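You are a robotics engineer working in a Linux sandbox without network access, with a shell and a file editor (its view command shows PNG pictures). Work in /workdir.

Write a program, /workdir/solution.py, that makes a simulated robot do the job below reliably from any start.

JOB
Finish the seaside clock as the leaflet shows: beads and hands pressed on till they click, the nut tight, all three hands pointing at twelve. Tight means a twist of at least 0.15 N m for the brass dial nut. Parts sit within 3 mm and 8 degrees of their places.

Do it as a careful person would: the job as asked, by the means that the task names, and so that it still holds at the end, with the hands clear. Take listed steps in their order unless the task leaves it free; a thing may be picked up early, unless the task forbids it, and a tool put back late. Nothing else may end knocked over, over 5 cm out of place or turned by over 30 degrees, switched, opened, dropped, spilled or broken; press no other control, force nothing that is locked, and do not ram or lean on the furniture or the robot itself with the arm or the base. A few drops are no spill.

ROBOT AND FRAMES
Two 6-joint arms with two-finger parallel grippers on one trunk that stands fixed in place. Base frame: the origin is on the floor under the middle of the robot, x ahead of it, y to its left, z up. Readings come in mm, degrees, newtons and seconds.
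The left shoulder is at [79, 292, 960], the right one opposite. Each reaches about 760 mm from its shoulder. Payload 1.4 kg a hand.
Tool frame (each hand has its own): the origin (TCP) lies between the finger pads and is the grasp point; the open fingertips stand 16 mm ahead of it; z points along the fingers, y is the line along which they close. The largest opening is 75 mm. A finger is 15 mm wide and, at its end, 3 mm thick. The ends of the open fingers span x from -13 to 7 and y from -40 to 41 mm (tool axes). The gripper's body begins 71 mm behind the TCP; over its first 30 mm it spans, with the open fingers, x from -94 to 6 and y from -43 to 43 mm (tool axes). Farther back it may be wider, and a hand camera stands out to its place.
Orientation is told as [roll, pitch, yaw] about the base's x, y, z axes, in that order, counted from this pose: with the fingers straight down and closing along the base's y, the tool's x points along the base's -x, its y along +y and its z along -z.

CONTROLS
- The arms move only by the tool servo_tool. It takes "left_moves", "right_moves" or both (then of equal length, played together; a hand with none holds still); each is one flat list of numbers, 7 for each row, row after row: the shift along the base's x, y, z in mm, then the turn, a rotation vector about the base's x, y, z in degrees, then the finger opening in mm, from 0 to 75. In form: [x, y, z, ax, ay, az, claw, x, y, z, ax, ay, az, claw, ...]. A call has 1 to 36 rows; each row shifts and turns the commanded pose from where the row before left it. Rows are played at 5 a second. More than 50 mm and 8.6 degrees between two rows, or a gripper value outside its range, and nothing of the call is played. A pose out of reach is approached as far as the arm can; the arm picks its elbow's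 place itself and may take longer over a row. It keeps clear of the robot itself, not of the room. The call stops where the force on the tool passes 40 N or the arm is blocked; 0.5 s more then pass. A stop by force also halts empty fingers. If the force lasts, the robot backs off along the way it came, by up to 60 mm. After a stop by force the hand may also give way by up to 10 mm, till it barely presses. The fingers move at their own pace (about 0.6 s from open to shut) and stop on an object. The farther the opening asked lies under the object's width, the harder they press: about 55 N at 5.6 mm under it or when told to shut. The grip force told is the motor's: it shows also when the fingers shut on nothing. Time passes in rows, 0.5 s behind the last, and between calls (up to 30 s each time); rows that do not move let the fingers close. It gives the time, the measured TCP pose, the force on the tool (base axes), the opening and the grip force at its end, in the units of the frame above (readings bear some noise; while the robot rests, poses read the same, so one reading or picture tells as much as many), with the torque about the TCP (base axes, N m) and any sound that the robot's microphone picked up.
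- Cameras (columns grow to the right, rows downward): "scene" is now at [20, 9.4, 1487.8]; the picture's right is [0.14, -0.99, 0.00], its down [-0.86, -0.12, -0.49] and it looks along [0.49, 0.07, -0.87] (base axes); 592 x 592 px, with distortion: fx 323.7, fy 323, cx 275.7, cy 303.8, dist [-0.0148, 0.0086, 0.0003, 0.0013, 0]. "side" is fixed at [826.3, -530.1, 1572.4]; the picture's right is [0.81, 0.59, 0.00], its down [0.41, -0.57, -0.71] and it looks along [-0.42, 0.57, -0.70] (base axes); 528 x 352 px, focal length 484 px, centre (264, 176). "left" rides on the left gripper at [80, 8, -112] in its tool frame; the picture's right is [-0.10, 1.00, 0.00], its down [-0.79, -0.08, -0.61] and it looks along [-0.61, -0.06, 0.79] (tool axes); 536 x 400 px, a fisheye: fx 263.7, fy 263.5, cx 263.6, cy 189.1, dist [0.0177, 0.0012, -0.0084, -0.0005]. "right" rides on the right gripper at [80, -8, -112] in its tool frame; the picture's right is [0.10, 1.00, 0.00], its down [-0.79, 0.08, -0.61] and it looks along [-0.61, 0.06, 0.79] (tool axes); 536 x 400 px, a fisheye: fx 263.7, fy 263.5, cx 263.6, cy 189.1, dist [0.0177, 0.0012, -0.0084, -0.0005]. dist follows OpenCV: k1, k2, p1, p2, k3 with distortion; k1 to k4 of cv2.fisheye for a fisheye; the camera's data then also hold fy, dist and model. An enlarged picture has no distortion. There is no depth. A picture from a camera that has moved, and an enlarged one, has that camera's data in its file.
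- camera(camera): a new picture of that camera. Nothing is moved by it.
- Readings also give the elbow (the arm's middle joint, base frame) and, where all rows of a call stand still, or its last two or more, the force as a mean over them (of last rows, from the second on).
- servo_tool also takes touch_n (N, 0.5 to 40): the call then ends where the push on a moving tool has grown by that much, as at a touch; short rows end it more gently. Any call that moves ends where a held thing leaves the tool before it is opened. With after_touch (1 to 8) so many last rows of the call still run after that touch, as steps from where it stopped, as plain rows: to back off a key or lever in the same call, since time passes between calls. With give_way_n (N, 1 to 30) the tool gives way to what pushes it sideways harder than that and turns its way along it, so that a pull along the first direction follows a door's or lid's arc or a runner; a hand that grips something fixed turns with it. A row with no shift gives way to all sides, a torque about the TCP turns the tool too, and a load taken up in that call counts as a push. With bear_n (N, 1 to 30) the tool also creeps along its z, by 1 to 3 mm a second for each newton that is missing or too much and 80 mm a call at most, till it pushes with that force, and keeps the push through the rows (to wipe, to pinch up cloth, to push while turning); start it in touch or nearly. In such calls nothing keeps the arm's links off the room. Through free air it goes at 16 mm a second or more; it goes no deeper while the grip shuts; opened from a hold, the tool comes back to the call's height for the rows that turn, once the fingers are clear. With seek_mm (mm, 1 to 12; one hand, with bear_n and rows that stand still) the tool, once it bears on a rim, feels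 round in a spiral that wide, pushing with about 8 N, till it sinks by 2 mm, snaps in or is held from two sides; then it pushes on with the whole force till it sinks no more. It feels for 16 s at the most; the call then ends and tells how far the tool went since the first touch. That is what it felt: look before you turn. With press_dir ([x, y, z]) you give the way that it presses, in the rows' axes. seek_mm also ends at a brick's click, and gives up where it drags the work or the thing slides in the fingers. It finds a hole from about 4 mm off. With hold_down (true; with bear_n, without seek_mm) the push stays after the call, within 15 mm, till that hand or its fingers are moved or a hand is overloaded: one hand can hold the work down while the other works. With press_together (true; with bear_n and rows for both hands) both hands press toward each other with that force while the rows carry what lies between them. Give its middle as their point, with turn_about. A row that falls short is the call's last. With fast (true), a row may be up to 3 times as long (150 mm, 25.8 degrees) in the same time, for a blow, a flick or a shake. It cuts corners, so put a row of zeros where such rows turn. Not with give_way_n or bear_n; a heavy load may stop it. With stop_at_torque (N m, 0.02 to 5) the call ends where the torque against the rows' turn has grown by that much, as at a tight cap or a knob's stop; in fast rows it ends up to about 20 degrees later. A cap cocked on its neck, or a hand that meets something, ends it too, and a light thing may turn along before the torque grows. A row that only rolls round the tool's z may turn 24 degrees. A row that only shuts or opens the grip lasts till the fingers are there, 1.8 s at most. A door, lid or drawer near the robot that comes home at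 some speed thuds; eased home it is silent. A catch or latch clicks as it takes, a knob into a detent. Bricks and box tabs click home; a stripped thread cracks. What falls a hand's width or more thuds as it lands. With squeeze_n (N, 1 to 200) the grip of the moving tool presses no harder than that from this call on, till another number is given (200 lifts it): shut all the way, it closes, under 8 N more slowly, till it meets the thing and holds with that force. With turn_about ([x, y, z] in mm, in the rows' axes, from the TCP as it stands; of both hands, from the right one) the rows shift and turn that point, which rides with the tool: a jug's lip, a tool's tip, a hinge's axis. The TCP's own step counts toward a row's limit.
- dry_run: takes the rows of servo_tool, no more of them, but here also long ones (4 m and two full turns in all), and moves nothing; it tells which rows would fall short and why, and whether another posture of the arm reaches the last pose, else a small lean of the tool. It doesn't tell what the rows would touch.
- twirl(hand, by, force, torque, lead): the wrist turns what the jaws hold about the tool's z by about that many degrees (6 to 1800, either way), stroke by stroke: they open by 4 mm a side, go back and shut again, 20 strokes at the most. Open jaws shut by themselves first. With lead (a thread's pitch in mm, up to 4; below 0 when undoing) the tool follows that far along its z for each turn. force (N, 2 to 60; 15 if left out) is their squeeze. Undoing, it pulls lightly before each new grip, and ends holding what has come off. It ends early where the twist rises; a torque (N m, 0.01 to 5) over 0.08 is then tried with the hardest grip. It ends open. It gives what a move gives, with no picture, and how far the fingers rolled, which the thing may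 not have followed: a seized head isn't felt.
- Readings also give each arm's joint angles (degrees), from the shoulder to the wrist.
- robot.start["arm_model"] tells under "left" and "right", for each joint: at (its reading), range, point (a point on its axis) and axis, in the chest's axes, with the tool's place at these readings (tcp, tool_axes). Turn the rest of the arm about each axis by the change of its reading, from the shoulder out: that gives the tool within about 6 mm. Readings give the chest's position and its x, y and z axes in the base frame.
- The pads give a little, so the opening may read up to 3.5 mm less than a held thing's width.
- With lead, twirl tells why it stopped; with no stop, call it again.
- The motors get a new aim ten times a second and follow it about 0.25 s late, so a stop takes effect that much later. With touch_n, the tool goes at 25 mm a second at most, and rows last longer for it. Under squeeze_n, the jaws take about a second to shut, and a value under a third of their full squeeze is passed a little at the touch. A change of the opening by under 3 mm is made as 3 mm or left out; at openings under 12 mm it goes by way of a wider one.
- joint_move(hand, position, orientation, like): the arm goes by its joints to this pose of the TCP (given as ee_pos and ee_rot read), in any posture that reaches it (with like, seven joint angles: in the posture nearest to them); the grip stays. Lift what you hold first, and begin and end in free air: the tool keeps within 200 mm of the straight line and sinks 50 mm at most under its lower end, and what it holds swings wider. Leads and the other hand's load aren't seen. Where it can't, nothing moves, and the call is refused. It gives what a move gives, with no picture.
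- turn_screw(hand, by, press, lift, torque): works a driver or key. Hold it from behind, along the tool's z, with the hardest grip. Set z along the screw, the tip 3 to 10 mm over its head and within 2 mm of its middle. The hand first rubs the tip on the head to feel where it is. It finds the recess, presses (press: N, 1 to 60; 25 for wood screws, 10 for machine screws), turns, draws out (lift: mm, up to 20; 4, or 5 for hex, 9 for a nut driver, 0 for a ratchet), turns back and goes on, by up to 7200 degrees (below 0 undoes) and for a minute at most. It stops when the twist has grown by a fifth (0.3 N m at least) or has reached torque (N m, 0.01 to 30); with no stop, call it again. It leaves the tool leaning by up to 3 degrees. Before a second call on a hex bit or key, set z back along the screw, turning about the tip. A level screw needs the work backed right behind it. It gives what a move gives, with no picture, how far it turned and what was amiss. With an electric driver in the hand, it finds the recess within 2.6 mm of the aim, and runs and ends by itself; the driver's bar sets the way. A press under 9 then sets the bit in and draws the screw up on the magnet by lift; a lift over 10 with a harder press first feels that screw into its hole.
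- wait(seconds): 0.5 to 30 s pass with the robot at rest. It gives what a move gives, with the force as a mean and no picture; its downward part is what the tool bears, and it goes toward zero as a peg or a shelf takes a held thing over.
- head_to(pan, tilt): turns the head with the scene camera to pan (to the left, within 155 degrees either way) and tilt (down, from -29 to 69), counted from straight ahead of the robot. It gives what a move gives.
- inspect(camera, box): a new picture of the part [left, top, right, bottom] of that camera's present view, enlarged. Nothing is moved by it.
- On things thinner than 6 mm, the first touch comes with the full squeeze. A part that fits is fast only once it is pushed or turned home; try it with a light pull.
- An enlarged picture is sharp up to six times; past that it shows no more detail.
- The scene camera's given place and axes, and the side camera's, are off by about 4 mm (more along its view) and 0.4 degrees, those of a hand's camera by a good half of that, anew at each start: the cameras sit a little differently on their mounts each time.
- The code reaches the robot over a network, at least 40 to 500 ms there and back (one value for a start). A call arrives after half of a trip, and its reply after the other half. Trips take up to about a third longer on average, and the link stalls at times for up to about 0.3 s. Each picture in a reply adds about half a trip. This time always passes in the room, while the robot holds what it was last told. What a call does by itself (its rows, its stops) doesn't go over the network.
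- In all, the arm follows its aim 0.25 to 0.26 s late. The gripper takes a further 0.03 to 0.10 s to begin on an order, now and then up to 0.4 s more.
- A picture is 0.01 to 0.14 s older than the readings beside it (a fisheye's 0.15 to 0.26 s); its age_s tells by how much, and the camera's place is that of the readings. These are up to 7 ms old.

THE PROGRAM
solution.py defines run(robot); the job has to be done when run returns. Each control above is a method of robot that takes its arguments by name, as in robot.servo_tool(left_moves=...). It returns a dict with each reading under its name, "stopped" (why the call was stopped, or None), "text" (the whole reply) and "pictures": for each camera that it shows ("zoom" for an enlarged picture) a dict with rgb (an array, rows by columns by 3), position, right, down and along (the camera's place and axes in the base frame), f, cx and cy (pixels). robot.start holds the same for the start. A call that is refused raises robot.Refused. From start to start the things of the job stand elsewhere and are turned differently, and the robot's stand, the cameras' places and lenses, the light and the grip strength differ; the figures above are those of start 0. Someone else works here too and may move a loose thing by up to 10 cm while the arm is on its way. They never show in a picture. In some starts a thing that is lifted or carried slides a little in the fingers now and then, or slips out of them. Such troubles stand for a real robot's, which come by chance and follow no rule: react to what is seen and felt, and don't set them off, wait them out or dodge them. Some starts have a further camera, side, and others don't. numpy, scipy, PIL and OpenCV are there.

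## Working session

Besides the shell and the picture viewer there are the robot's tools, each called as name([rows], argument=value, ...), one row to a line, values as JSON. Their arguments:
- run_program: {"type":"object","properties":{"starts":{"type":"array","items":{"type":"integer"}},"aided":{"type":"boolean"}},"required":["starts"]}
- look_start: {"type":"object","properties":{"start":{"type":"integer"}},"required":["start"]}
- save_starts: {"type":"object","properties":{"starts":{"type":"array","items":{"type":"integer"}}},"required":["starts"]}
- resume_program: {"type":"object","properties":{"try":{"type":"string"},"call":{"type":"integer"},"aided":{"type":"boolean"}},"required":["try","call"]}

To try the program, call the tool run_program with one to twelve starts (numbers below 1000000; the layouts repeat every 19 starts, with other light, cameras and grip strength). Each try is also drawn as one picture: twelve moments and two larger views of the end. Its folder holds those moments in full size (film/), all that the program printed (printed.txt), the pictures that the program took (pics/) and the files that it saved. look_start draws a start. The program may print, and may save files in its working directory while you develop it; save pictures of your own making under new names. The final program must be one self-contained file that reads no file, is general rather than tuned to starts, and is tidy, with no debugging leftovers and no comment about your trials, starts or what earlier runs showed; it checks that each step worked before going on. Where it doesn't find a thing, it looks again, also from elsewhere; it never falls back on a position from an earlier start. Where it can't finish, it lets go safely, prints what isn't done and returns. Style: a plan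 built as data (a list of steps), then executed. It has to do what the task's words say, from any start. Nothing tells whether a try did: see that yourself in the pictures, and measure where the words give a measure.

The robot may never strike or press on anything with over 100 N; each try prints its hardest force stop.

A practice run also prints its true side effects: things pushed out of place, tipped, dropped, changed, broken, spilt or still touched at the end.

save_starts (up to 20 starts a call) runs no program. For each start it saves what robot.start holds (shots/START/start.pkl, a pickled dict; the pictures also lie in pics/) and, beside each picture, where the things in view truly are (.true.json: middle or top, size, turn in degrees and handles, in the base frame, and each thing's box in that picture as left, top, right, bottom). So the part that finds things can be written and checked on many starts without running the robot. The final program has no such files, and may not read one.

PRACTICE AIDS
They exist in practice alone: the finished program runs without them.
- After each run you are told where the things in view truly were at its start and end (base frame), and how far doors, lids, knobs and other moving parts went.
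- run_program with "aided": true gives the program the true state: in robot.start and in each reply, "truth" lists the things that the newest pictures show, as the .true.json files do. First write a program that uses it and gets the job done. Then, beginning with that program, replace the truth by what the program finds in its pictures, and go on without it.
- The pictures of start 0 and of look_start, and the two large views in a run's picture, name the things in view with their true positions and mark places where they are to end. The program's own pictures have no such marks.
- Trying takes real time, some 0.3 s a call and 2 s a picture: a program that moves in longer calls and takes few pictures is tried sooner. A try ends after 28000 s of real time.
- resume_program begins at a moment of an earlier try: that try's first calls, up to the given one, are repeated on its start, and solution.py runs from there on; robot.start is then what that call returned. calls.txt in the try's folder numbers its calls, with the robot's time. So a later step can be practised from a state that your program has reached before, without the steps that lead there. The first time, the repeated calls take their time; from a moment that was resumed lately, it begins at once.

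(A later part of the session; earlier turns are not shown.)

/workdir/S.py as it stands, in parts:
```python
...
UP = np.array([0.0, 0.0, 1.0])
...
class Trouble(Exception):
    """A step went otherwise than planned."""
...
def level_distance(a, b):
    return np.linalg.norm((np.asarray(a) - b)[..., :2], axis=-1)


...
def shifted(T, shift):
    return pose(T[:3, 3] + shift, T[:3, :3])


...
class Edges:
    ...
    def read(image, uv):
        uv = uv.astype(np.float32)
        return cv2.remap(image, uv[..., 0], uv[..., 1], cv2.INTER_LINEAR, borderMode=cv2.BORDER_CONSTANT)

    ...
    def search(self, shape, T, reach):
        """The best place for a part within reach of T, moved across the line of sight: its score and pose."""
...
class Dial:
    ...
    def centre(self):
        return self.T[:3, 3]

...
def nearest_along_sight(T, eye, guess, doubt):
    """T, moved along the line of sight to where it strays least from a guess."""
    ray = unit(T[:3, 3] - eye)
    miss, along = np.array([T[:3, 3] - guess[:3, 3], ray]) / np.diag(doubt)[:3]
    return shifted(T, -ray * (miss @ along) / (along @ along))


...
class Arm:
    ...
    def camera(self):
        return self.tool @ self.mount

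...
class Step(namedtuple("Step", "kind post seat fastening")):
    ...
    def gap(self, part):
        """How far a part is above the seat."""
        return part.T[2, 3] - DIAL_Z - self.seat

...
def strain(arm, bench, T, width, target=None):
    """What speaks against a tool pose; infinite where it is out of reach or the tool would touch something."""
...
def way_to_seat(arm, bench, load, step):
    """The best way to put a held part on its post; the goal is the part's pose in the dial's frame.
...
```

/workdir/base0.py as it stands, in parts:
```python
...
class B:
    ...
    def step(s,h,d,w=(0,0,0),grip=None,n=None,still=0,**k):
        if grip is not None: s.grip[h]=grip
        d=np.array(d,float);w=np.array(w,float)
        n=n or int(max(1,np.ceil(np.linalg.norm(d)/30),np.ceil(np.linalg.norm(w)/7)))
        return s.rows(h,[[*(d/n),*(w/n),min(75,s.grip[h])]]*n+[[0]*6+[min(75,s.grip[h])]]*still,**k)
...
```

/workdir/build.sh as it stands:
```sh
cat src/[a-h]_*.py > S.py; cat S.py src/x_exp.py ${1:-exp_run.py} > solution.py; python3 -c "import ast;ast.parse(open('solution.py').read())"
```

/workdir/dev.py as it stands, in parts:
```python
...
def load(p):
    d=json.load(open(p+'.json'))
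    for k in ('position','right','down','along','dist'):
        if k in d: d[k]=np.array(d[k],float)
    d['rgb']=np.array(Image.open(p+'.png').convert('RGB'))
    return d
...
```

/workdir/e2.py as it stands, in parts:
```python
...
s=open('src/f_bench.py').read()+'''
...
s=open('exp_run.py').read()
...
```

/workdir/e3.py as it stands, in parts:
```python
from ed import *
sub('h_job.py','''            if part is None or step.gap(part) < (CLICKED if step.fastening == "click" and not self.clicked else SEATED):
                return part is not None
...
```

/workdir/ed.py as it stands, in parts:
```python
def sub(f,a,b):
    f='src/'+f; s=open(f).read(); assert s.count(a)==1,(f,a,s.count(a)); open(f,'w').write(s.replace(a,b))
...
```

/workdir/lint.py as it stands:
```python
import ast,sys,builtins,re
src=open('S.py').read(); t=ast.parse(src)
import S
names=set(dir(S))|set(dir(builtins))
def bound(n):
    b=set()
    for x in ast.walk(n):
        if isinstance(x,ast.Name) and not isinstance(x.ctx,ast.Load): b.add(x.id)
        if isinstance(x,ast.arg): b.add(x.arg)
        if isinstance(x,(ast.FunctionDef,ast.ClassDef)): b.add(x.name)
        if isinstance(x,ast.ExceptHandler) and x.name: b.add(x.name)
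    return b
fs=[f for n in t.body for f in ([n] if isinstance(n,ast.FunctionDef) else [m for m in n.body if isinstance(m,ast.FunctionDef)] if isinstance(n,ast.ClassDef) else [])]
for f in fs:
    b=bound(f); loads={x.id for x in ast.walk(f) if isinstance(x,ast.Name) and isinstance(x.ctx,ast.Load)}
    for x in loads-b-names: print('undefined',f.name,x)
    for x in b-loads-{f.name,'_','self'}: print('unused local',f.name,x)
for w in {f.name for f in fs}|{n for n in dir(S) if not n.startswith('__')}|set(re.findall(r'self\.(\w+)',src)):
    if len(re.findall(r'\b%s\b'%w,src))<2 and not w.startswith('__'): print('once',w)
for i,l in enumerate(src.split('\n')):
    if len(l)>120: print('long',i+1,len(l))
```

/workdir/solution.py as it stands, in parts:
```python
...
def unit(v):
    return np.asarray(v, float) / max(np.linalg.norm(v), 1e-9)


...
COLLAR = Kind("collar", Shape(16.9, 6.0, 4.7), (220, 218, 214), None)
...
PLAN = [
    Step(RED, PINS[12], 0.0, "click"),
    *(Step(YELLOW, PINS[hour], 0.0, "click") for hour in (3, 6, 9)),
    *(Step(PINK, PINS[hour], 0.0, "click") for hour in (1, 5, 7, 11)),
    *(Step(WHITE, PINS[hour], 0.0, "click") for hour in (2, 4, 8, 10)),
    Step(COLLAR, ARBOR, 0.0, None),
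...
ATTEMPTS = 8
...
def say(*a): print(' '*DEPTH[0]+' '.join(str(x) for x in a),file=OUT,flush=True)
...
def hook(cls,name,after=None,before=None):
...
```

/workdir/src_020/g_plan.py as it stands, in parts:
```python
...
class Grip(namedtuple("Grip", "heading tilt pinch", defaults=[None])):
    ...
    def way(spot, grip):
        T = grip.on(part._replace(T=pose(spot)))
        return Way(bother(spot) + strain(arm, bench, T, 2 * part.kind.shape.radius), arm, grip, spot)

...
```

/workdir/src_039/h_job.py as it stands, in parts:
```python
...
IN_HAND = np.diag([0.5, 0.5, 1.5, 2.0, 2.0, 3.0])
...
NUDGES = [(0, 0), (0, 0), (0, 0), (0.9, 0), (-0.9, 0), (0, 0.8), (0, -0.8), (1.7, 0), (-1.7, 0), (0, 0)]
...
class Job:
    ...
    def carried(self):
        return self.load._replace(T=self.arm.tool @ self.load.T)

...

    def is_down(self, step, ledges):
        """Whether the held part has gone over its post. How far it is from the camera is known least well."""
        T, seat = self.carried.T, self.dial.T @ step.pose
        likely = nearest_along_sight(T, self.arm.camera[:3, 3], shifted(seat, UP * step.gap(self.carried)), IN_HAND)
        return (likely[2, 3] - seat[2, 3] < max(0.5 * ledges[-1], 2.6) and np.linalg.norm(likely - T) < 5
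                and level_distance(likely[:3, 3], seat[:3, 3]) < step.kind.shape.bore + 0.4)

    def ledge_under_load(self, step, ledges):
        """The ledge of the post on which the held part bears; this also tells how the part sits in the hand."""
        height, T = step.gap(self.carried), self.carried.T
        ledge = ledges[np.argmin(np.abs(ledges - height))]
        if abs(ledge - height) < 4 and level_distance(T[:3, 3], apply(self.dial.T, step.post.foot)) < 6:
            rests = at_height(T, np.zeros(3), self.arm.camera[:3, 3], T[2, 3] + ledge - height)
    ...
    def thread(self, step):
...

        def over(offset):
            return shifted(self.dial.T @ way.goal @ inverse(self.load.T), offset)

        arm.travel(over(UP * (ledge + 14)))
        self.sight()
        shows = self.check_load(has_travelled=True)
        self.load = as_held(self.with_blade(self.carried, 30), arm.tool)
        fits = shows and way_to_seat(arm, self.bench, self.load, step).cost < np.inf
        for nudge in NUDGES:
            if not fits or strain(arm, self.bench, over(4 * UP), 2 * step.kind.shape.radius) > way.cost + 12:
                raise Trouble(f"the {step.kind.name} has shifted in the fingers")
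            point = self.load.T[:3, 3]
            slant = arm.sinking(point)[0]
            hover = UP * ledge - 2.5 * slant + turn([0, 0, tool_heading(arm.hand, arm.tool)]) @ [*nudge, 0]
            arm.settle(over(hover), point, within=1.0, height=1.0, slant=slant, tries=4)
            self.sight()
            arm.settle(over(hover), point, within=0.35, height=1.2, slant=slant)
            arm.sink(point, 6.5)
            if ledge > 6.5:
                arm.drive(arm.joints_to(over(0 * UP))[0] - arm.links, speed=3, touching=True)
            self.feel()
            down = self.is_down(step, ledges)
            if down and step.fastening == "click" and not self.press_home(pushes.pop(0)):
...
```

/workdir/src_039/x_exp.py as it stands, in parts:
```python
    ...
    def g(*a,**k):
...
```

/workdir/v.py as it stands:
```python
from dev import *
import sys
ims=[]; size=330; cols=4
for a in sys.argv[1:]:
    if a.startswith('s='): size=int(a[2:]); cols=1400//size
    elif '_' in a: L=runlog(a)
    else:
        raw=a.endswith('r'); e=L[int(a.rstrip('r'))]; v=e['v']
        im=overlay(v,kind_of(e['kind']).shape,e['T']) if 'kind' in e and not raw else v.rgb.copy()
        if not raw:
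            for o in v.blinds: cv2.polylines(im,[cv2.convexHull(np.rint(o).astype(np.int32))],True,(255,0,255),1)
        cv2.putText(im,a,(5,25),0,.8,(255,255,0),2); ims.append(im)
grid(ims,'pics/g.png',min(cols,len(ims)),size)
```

```bash
cd /workdir && grep -n "Post\b\|ledges\|class Step\|PLAN" src/f_bench.py src/d_parts.py src/a_geom.py; grep -n "class Step" -B12 -A40 src/*.py | sed -n 1,70p | cut -d- -f3- ; cat > t60.py <<'E'
import re,glob,sys,numpy as np
np.set_printoptions(suppress=True,precision=1,linewidth=200)
# per threading: kind, in-hand change on the way, list of load readings
num=lambda s:np.array([float(x) for x in s.split()])
rows=[]
for f in sorted(glob.glob('runs/03[5-9]_*/log.txt')):
    L=open(f).read().split('\n'); kind=None; cur=None; last=None
    for l in L:
        if l.startswith('====='): kind=l.split(' on ')[0][10:]; cur=None
        m=re.search(r'refit (\d+) (\S+) \[(.*?)\] tool \[(.*?)\] w (\S+)',l)
        if l.startswith('THREAD'): cur=dict(f=f[5:-8],kind=kind,pick=last,first=None,loads=[],moved=0); rows.append(cur)
        elif m:
            last=(int(m[1]),float(m[2]),num(m[4]),float(m[5]))
            if cur and not cur['loads']: cur['first']=last
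        m=re.match(r' load (\w+) \[(.*?)\]',l)
        if m and cur: cur['loads'].append(num(m[2]))
        if 'DIAL MOVED' in l and cur: cur['moved']+=1
        if l.startswith(('TROUBLE','SCREW')): cur=None
print(len(rows))
for r in rows:
    if r['first'] is None: continue
    d=r['first'][2]-r['pick'][2]; dw=r['first'][3]-r['pick'][3]
    if np.linalg.norm(d)>2.5 or len(r['loads'])>5 or r['moved'] or abs(dw)>1:
        print(r['f'],r['kind'],'pic',r['first'][0],'s',r['first'][1],'pick',r['pick'][2],'d',d,'dw %.1f'%dw,'moved',r['moved'],'n',len(r['loads'])-1,*r['loads'][1:4])
E
python3 t60.py
```

```text
src/f_bench.py:5:Post = namedtuple("Post", "name foot ledges")
src/f_bench.py:6:ARBOR = Post("the arbor", np.zeros(3), (30.8, 27.3, 21.0, 14.0))
src/f_bench.py:7:PINS = {hour: Post(f"the pin at {hour}", pin_foot(hour), (PIN_HEIGHT,)) for hour in range(1, 13)}
src/f_bench.py:11:class Step(namedtuple("Step", "kind post seat fastening")):
src/f_bench.py:26:PLAN = [
src/f_bench.py:87:        things = [disc(self.local(apply(self.dial.T, post.foot)), 3, DIAL_Z + post.ledges[0]) for post in POSTS]


# -------------------------------------------------------------------- plan

Post = namedtuple("Post", "name foot ledges")
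ARBOR = Post("the arbor", np.zeros(3), (30.8, 27.3, 21.0, 14.0))
PINS = {hour: Post(f"the pin at {hour}", pin_foot(hour), (PIN_HEIGHT,)) for hour in range(1, 13)}
POSTS = (ARBOR, *PINS.values())


src/f_bench.py:11:class Step(namedtuple("Step", "kind post seat fastening")):
    """A part goes over a post till its underside is at the height of its seat, and is then made fast."""

    @property
    def pose(self):
        return pose(self.post.foot + UP * self.seat)

    def gap(self, part):
        """How far a part is above the seat."""
        return part.T[2, 3] - DIAL_Z - self.seat

    def __str__(self):
        return f"the {self.kind.name} on {self.post.name}"


PLAN = [
    Step(RED, PINS[12], 0.0, "click"),
    *(Step(YELLOW, PINS[hour], 0.0, "click") for hour in (3, 6, 9)),
    *(Step(PINK, PINS[hour], 0.0, "click") for hour in (1, 5, 7, 11)),
    *(Step(WHITE, PINS[hour], 0.0, "click") for hour in (2, 4, 8, 10)),
    Step(COLLAR, ARBOR, 0.0, None),
    Step(NUT, ARBOR, 10.5, "screw"),
    Step(HOUR, ARBOR, 15.0, "click"),
    Step(MINUTE, ARBOR, 21.3, "click"),
    Step(SECOND, ARBOR, 27.5, "click"),
]


# ------------------------------------------------------------------- bench

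def block(x0, x1, y0, y1, top):
    return (x0 + x1) / 2, (y0 + y1) / 2, (x1 - x0) / 2, (y1 - y0) / 2, 0.0, top


def disc(centre, radius, top):
    return centre[0], centre[1], 0.0, 0.0, radius, top


def beside(solids, points):
    """Level distance of each point from each block or disc; below zero inside it."""
    over = np.abs(np.asarray(points)[..., None, :2] - solids[:, :2]) - solids[:, 2:4]
409
038_start161 second hand pic 469 s 0.17 pick [ 1.3 -0.3 19.1] d [ 1.  -0.3 -2.3] dw 0.0 moved 0 n 1 [ 1.8 -0.2 -1.8]
038_start174 nut pic 327 s 0.43 pick [ 2.4 -0.1 18.1] d [0.  0.  0.2] dw -1.2 moved 0 n 1 [ 0.6 -0.3 -0.8]
038_start176 second hand pic 400 s 0.46 pick [ 5.1 -0.4 18.9] d [0. 0. 0.] dw 0.0 moved 0 n 5 [-0.7  0.6  2.1] [-0.8  0.5  2.1] [-2.4  1.7  3.2]
039_start191 nut pic 206 s 0.43 pick [ 2.2 -0.1 18.8] d [0.  0.  0.1] dw -1.2 moved 0 n 1 [ 0.7 -0.8 -1.1]
039_start193 white bead pic 274 s 0.08 pick [ 7.3 -0.2 18.3] d [ 0.5 -0.7 -3.2] dw 0.0 moved 0 n 1 [-1.1 -1.5  1.8]
039_start197 collar pic 205 s 0.54 pick [ 5.8 -0.  18.3] d [ 1.5 -0.4  2.4] dw -1.8 moved 0 n 4 [ 3.8 -2.4 -3.4] [ 3.6 -2.5  1.2] [ 3.2 -1.7 10.3]
039_start197 second hand pic 323 s 0.45 pick [ 4.  -0.3 18.4] d [ 0.2 -0.1  0.2] dw 0.0 moved 0 n 5 [-1.   0.2  2. ] [-1.   0.2  2. ] [-2.2  1.7  3.2]
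039_start199 collar pic 221 s 0.61 pick [ 2.8  0.1 17.7] d [ 0.7 -0.2  2. ] dw -1.1 moved 0 n 1 [ 0.7 -0.6 -1.3]
039_start201 collar pic 194 s 0.33 pick [ 5.3 -0.  18.1] d [ 2.2 -1.1  3.7] dw -2.1 moved 5 n 10 [ 4.4 -3.  -3.1] [ 4.1 -2.9 -0.7] [ 3.8 -2.4  8.1]
```

```bash
cd /workdir && ls -d src_*; diff <(cat src_038/[a-h]_*.py) <(cat src_039/[a-h]_*.py) | head -90; sed -e "s/03\[5-9\]/0[23][0-9]/" -e "s/    if np.linalg.norm(d)>2.5.*/    if r['kind']=='collar':/" t60.py > t61.py; python3 t61.py | tail -62 | cut -c1-170
```

```text
src_018
src_020
src_022
src_024
src_031
src_038
src_039
688c688,692
<         """A round part leans only at an edge, a blade's tip rests on the ground, and a blind hole is underneath."""
---
>         """A round part leans only at an edge, a blade's tip rests on the ground, and a blind hole is underneath.
> 
>         Where its two ends look alike, a part is taken to lie the way it is expected to.
>         """
>         reversed_ = self.expected_axis @ T[:3, 2] < -0.5
689a694,695
>             if reversed_ and not shape.through and abs(unit(self.view.eye - T[:3, 3]) @ T[:3, 2]) < 0.28:
>                 return 0.6
696c702
<             return np.interp(rise, [2, 4.5], [1.0, 0.6]) * (0.8 if self.expected_axis @ T[:3, 2] < -0.5 else 1.0)
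---
>             return np.interp(rise, [2, 4.5], [1.0, 0.6]) * (0.8 if reversed_ else 1.0)
1929d1934
<                 down = False
1933c1938
<             if down or self.clicked:
---
>             if self.clicked or down and step.fastening != "click":
1947c1952,1953
<         return "snap" in self.link.heard
---
>         """Whether the step's part has snapped home and not popped off again."""
>         return self.link.heard.rfind("snap") > self.link.heard.rfind("pop")
2043a2050,2052
>         if "pop" in self.link.heard and not self.clicked:
>             self.link.heard = ""
>             raise Trouble(f"the {step.kind.name} has come loose again")
880
024_start114 collar pic 236 s 0.57 pick [ 1.5 -0.2 17.9] d [-0.1  0.2 -0.1] dw 0.0 moved 0 n 1 [-0.4  0.  -0.9]
024_start119 collar pic 273 s 0.63 pick [ 5.8 -0.2 17.9] d [ 0.   0.1 -0.1] dw 0.0 moved 0 n 1 [ 0.2 -1.  -0.8]
024_start120 collar pic 318 s 0.58 pick [ 4.8 -0.2 17.8] d [ 0.1  0.1 -0.2] dw 0.0 moved 0 n 1 [ 0.3  0.3 -0.9]
024_start122 collar pic 257 s 0.64 pick [ 1.8  0.3 18.9] d [ 0.1  0.2 -0.2] dw -0.2 moved 0 n 1 [-0.3  0.2 -0.8]
024_start123 collar pic 260 s 0.49 pick [ 3.5 -0.1 18.2] d [-0.1  0.1  0. ] dw 0.0 moved 0 n 1 [ 0.1  0.5 -0.7]
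024_start124 collar pic 240 s 0.65 pick [ 2.9 -0.1 18.9] d [ 0.  -0.1  0.2] dw 0.0 moved 0 n 1 [ 0.2  0.4 -0.8]
024_start126 collar pic 236 s 0.52 pick [ 1.3 -0.1 17.1] d [-0.2  0.1  0.4] dw 0.0 moved 0 n 1 [-0.2  0.3 -0.8]
024_start127 collar pic 286 s 0.58 pick [ 1.9 -0.  17.4] d [ 0.   0.  -0.1] dw -0.2 moved 0 n 1 [ 0.5  0.5 -0.9]
024_start131 collar pic 252 s 0.59 pick [ 2.5 -0.1 18.6] d [ 0.   0.  -0.1] dw 0.0 moved 0 n 1 [ 0.1 -0.4 -1. ]
024_start132 collar pic 350 s 0.62 pick [ 3.  -0.1 18.8] d [ 0.   0.1 -0.2] dw 0.0 moved 0 n 3 [ 7.9 -2.9 29.6] [ 9.7 -3.9 32.1] [ 0.9 -0.7 -1.7]
031_start134 collar pic 191 s 0.6 pick [ 2.1 -0.  18.5] d [0. 0. 0.] dw 0.0 moved 0 n 20 [ 10.9 -11.2  25. ] [ 12.3 -12.6  28.7] [ 0.7 -1.  11.6]
031_start134 collar pic 258 s 0.66 pick [ 2.5 -0.  18.9] d [ 0.  -0.1 -0.1] dw 0.0 moved 0 n 1 [-0.2  0.5  3.7]
031_start135 collar pic 280 s 0.62 pick [ 1.3 -0.1 17.8] d [0.  0.1 0. ] dw -0.4 moved 0 n 1 [-0.   0.2 -1. ]
031_start136 collar pic 287 s 0.66 pick [ 0.9 -0.  19.6] d [ 0.   0.  -0.1] dw 0.0 moved 0 n 1 [ 0.8  0.4 -0.5]
031_start137 collar pic 370 s 0.66 pick [ 2.1  0.  18.7] d [-0.1  0.  -0.1] dw 0.0 moved 0 n 1 [-0.6  0.4 -0.2]
031_start138 collar pic 238 s 0.49 pick [ 3.9 -0.1 19.2] d [0.1 0.1 0.1] dw 0.0 moved 0 n 1 [ 0.5 -0.3 -0.8]
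031_start140 collar pic 348 s 0.7 pick [ 6.9  0.3 17.1] d [ 0.  -0.1  0.1] dw -0.1 moved 0 n 1 [ 0.3  0.2 -0.7]
031_start144 collar pic 373 s 0.63 pick [ 5.4 -0.1 17.7] d [0. 0. 0.] dw 0.0 moved 0 n 1 [ 0.4  0.3 -0.7]
031_start147 collar pic 284 s 0.68 pick [ 2.8  0.  18.3] d [-0.1  0.1 -0.1] dw 0.0 moved 0 n 1 [-0.5  0.2  0.8]
031_start148 collar pic 341 s 0.65 pick [ 2.3 -0.  18.8] d [0. 0. 0.] dw 0.0 moved 0 n 1 [ 0.1  0.2 -1. ]
031_start149 collar pic 288 s 0.6 pick [ 2.  -0.1 19.1] d [0.  0.1 0. ] dw 0.0 moved 0 n 1 [ 0.4  0.4 -1.2]
031_start155 collar pic 535 s 0.66 pick [ 2.  -0.1 18.8] d [ 0.   0.  -0.1] dw -0.1 moved 0 n 1 [-1.1  0.4  0.1]
031_start157 collar pic 274 s 0.53 pick [ 3.8  0.1 19.3] d [0.1 0.  0. ] dw 0.0 moved 0 n 1 [ 0.4 -0.   0.9]
038_start158 collar pic 220 s 0.58 pick [ 4.1 -0.2 19.1] d [0. 0. 0.] dw 0.0 moved 0 n 1 [ 0.1  0.2 -0.9]
038_start160 collar pic 243 s 0.63 pick [ 1.4  0.  17.9] d [ 0.   0.  -0.1] dw 0.0 moved 0 n 1 [-0.3  0.4 -0.7]
038_start161 collar pic 357 s 0.64 pick [ 3.  -0.2 18.6] d [-0.1  0.1  0. ] dw 0.0 moved 0 n 1 [-0.1  0.3 -0.4]
038_start162 collar pic 241 s 0.63 pick [ 2.1 -0.  18.4] d [ 0.   0.  -0.1] dw 0.0 moved 0 n 1 [ 0.3  0.5 -0.8]
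038_start164 collar pic 224 s 0.6 pick [ 2.6  0.  18.5] d [0.  0.1 0. ] dw 0.0 moved 0 n 1 [ 0.6 -0.5 -0.2]
038_start165 collar pic 232 s 0.61 pick [ 3.3 -0.1 18.2] d [-0.1  0.1 -0.1] dw 0.0 moved 0 n 1 [ 0.4  0.6 -0.8]
038_start169 collar pic 256 s 0.55 pick [ 3.2 -0.1 18.4] d [ 0.   0.  -0.1] dw 0.0 moved 0 n 1 [ 0.7  0.2 -0.5]
038_start170 collar pic 240 s 0.55 pick [ 4.7 -0.1 18.7] d [-0.1  0.1 -0.1] dw 0.0 moved 0 n 1 [-0.   0.3 -0.7]
038_start171 collar pic 268 s 0.61 pick [ 2.1 -0.  17.9] d [-0.1  0.1  0. ] dw 0.0 moved 0 n 1 [ 0.3 -0.4 -0.5]
038_start173 collar pic 288 s 0.61 pick [ 3.8 -0.  17.5] d [0. 0. 0.] dw 0.0 moved 0 n 1 [-0.1  0.4 -1. ]
038_start174 collar pic 296 s 0.65 pick [ 1.3  0.  18.3] d [ 0.  -0.  -0.1] dw 0.0 moved 0 n 1 [ 0.8  0.5 -0.6]
038_start176 collar pic 243 s 0.53 pick [ 6.2  0.  18.5] d [ 0.  -0.1  0. ] dw 0.0 moved 0 n 1 [ 0.1  0.3 -0.1]
039_start190 collar pic 238 s 0.58 pick [ 1.6 -0.1 17.7] d [0.  0.1 0. ] dw 0.0 moved 0 n 1 [ 0.1  0.7 -0.5]
039_start191 collar pic 193 s 0.55 pick [ 2.2 -0.2 18. ] d [0.1 0.1 0.1] dw 0.0 moved 0 n 1 [ 0.7  0.4 -0.7]
039_start192 collar pic 266 s 0.56 pick [ 2.2 -0.1 17.7] d [-0.1  0.1 -0.1] dw 0.0 moved 0 n 1 [-0.3 -0.1 -0.7]
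039_start193 collar pic 287 s 0.59 pick [ 3.3 -0.  20.9] d [-0.1 -0.1  0. ] dw 0.0 moved 0 n 1 [ 0.2  0.3 -0. ]
039_start194 collar pic 220 s 0.68 pick [ 3.4 -0.1 18.3] d [ 0.  -0.1  0. ] dw 0.0 moved 0 n 1 [ 0.1  0.6 -0.9]
039_start195 collar pic 240 s 0.46 pick [ 2.5  0.1 19.2] d [-0.1  0.2 -0.1] dw 0.0 moved 0 n 1 [ 1.  -0.7 -0.8]
039_start197 collar pic 205 s 0.54 pick [ 5.8 -0.  18.3] d [ 1.5 -0.4  2.4] dw -1.8 moved 0 n 4 [ 3.8 -2.4 -3.4] [ 3.6 -2.5  1.2] [ 3.2 -1.7 10.3]
039_start199 collar pic 221 s 0.61 pick [ 2.8  0.1 17.7] d [ 0.7 -0.2  2. ] dw -1.1 moved 0 n 1 [ 0.7 -0.6 -1.3]
039_start201 collar pic 194 s 0.33 pick [ 5.3 -0.  18.1] d [ 2.2 -1.1  3.7] dw -2.1 moved 5 n 10 [ 4.4 -3.  -3.1] [ 4.1 -2.9 -0.7] [ 3.8 -2.4  8.1]
039_start201 collar pic 247 s 0.64 pick [ 3.1  0.  17.7] d [ 0.   0.1 -0.2] dw 0.0 moved 0 n 1 [ 0.8 -0.6 -1.8]
039_start204 collar pic 209 s 0.65 pick [ 2.4  0.  18.6] d [-0.1  0.1 -0.2] dw 0.0 moved 0 n 1 [ 0.2  0.4 -0.8]
039_start205 collar pic 196 s 0.64 pick [ 3.1 -0.  17.6] d [ 0.   0.1 -0.1] dw -0.1 moved 0 n 1 [-0.1  0.7 -0.2]
039_start206 collar pic 212 s 0.64 pick [ 2.5 -0.  17.5] d [0. 0. 0.] dw 0.0 moved 0 n 1 [ 0.   0.4 -0.9]
```

```bash
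cd /workdir && python3 v.py s=400 039_start201 191 192 194 && cp pics/g.png pics/g1.png && python3 v.py s=400 039_start197 202 203 205 && python3 -c "
import cv2,numpy as np
a=cv2.imread('pics/g1.png');b=cv2.imread('pics/g.png');cv2.imwrite('pics/g.png',np.vstack([a,b]))"
```

```text
(no output)
```

View /workdir/pics/g.png

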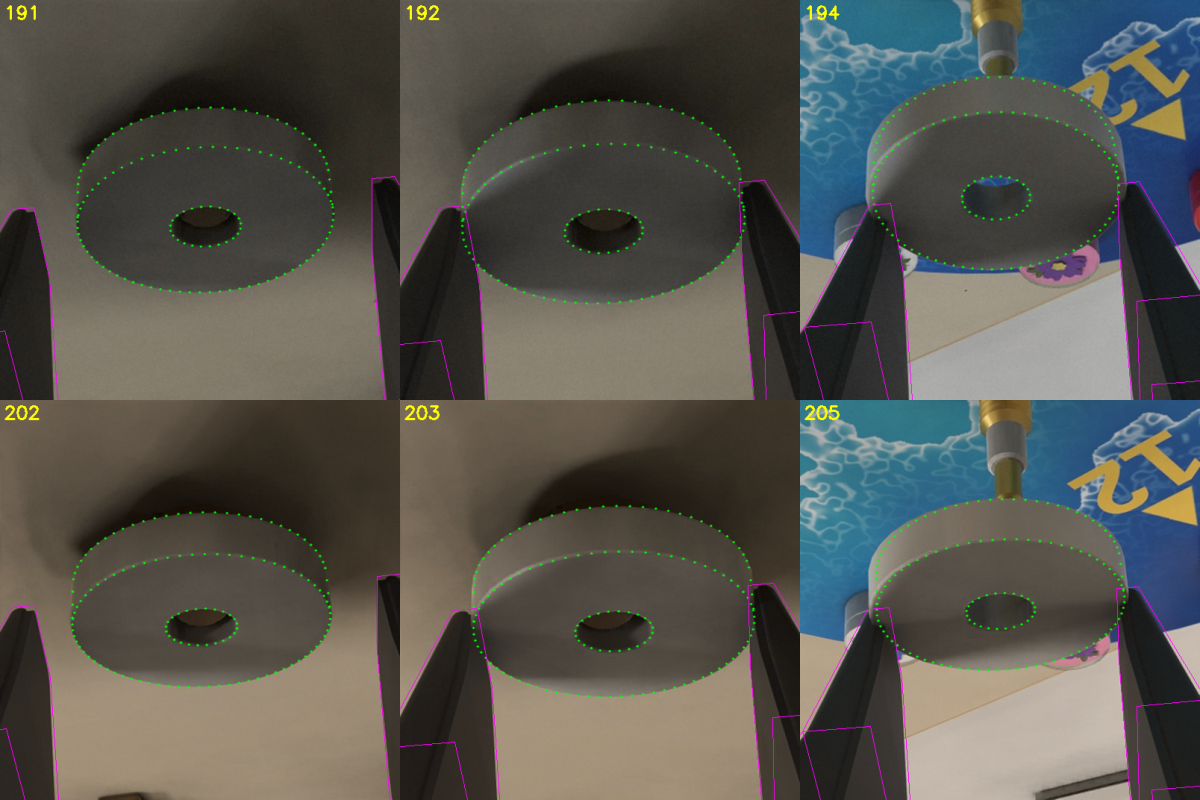

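```bash
cd /workdir && cat > e1.py <<'E'
from ed import *
sub('h_job.py','''    def is_down(self, step, ledges):
        """Whether the held part has gone over its post. How far it is from the camera is known least well."""
        T, seat = self.carried.T, self.dial.T @ step.pose
        likely = nearest_along_sight(T, self.arm.camera[:3, 3], shifted(seat, UP * step.gap(self.carried)), IN_HAND)
        return (likely[2, 3] - seat[2, 3] < max(0.5 * ledges[-1], 2.6) and np.linalg.norm(likely - T) < 5
                and level_distance(likely[:3, 3], seat[:3, 3]) < step.kind.shape.bore + 0.4)

    def ledge_under_load(self, step, ledges):
        """The ledge of the post on which the held part bears; this also tells how the part sits in the hand."""
        height, T = step.gap(self.carried), self.carried.T
        ledge = ledges[np.argmin(np.abs(ledges - height))]
''','''    def round_post(self, step, ledges):
        """The held part as it lies if it is round its post, or None if it cannot be.

        How far it is from the camera is known least well; the deeper under the post's top, the less that matters.
        """
        part, height = self.carried, step.gap(self.carried)
        centred = shifted(self.dial.T @ step.pose, UP * height)
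        likely = nearest_along_sight(part.T, self.arm.camera[:3, 3], centred, IN_HAND)
        fits = (np.linalg.norm(likely - part.T) < max((ledges[0] - height) / 2, 5)
                and level_distance(likely[:3, 3], centred[:3, 3]) < step.kind.shape.bore + 0.4)
        return part._replace(T=likely) if fits else None

    def is_down(self, step, ledges):
        """Whether the held part has gone past the last ledge of its post."""
        part = self.round_post(step, ledges)
        return part is not None and step.gap(part) < max(0.5 * ledges[-1], 2.6)

    def ledge_under_load(self, step, ledges):
        """The ledge of the post on which the held part bears; this also tells how the part sits in the hand."""
        part = self.carried
        if step.gap(part) < ledges[0] - 8:
            part = self.round_post(step, ledges) or part
        height, T = step.gap(part), part.T
        ledge = ledges[np.argmin(np.abs(ledges - height))]
''')
sub('h_job.py','''        fits = shows and way_to_seat(arm, self.bench, self.load, step).cost < np.inf
        for nudge in NUDGES:
            if not fits or strain(arm, self.bench, over(4 * UP), 2 * step.kind.shape.radius) > way.cost + 12:
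                raise Trouble(f"the {step.kind.name} has shifted in the fingers")
''','''        fits = shows and way_to_seat(arm, self.bench, self.load, step).cost < np.inf
        place = self.dial.centre.copy()
        for nudge in NUDGES:
            if not fits or strain(arm, self.bench, over(4 * UP), 2 * step.kind.shape.radius) > way.cost + 12:
                raise Trouble(f"the {step.kind.name} has shifted in the fingers")
            if level_distance(self.dial.centre, place) > 5:
                raise Trouble(f"the {step.kind.name} drags the dial along")
''')
E
PYTHONPATH=. python3 e1.py; cat exp_hands.py; cat exp_noise.py | head -30
```

```text
PLAN[:]=PLAN[14:]; CAP[0]=400; SHARE=0.8; NDROP=1; ATTEMPTS=4
def _run(robot):
    j=Job(robot); J[0]=j; arm=j.arms[1]; R=[]; C=[arm._read()]; tag=[-1]
    def rec(r,b,link,c,**k):
        for row in np.reshape(k['right_moves'],(-1,7)): C[0]=stepped(C[0],row[:6])
        R.append((tag[0],arm._read(),arm.reading('joint angles'),C[0],arm.q+arm.lead,r['stopped']))
    hook(Link,'call',rec)
    base=np.array([-5,35,60,50,25,52],float)
    arm.drive(base-arm.links); rng=np.random.default_rng(1)
    def go(qs):
        rows=[]; T=C[0]
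        for q in qs:
            G=forward('right',q); rows+=[float(x) for x in difference(G,T)]+[75]; T=G
        j.link.call('servo_tool',right_moves=rows)
    w=np.eye(6)[5]*1.5; p=base
    for k in range(3):
        tag[0]=k
        for n in range(40):
            q=p+rng.uniform(1.0,1.6,6)*[.7,1.6,1.3,1,.8,.8]*np.sign(base-p+rng.normal(0,2,6))
            go([[q,q],[q+w,q-w,q+w,q,q],[q,q,q,q,q]][k]); p=q
    pickle.dump(R,open('noise.pkl','wb'))
```

```bash
cd /workdir && cat > exp_depth.py <<'E'
# experiment: the held part is believed to be nearer or farther than it is
CAP[0]=700; ATTEMPTS=3; DONE=set(); RNG=[None]
PLAN[:]=[PLAN[12],PLAN[13]._replace(fastening=None)]
def _inject(r,b,j,**k):
    if k.get('has_travelled') and j.load.kind.name not in DONE and level_distance(j.carried.T[:3,3],j.dial.centre)<15:
        DONE.add(j.load.kind.name)
        RNG[0]=RNG[0] or np.random.default_rng(int(abs(j.dial.centre[1])*1000))
        e=RNG[0].choice([1,1,1,-1])*(6.2 if j.load.kind is COLLAR else 4.5)
        j.load=j.load._replace(T=shifted(j.load.T,e*unit(j.load.T[:3,3]-j.arm.mount[:3,3]))); say('INJECT',e)
hook(Job,'check_load',_inject)
E
sh build.sh "exp_run.py exp_depth.py" && python3 lint.py; tail -12 solution.py
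```

```text
once run
  except Exception: say(traceback.format_exc()); print('CRASH',traceback.format_exc()[-200:])
  finally: say('END call',NC[0],'cpu %.0f'%time.process_time()); dump()
# experiment: the held part is believed to be nearer or farther than it is
CAP[0]=700; ATTEMPTS=3; DONE=set(); RNG=[None]
PLAN[:]=[PLAN[12],PLAN[13]._replace(fastening=None)]
def _inject(r,b,j,**k):
    if k.get('has_travelled') and j.load.kind.name not in DONE and level_distance(j.carried.T[:3,3],j.dial.centre)<15:
        DONE.add(j.load.kind.name)
        RNG[0]=RNG[0] or np.random.default_rng(int(abs(j.dial.centre[1])*1000))
        e=RNG[0].choice([1,1,1,-1])*(6.2 if j.load.kind is COLLAR else 4.5)
        j.load=j.load._replace(T=shifted(j.load.T,e*unit(j.load.T[:3,3]-j.arm.mount[:3,3]))); say('INJECT',e)
hook(Job,'check_load',_inject)
```

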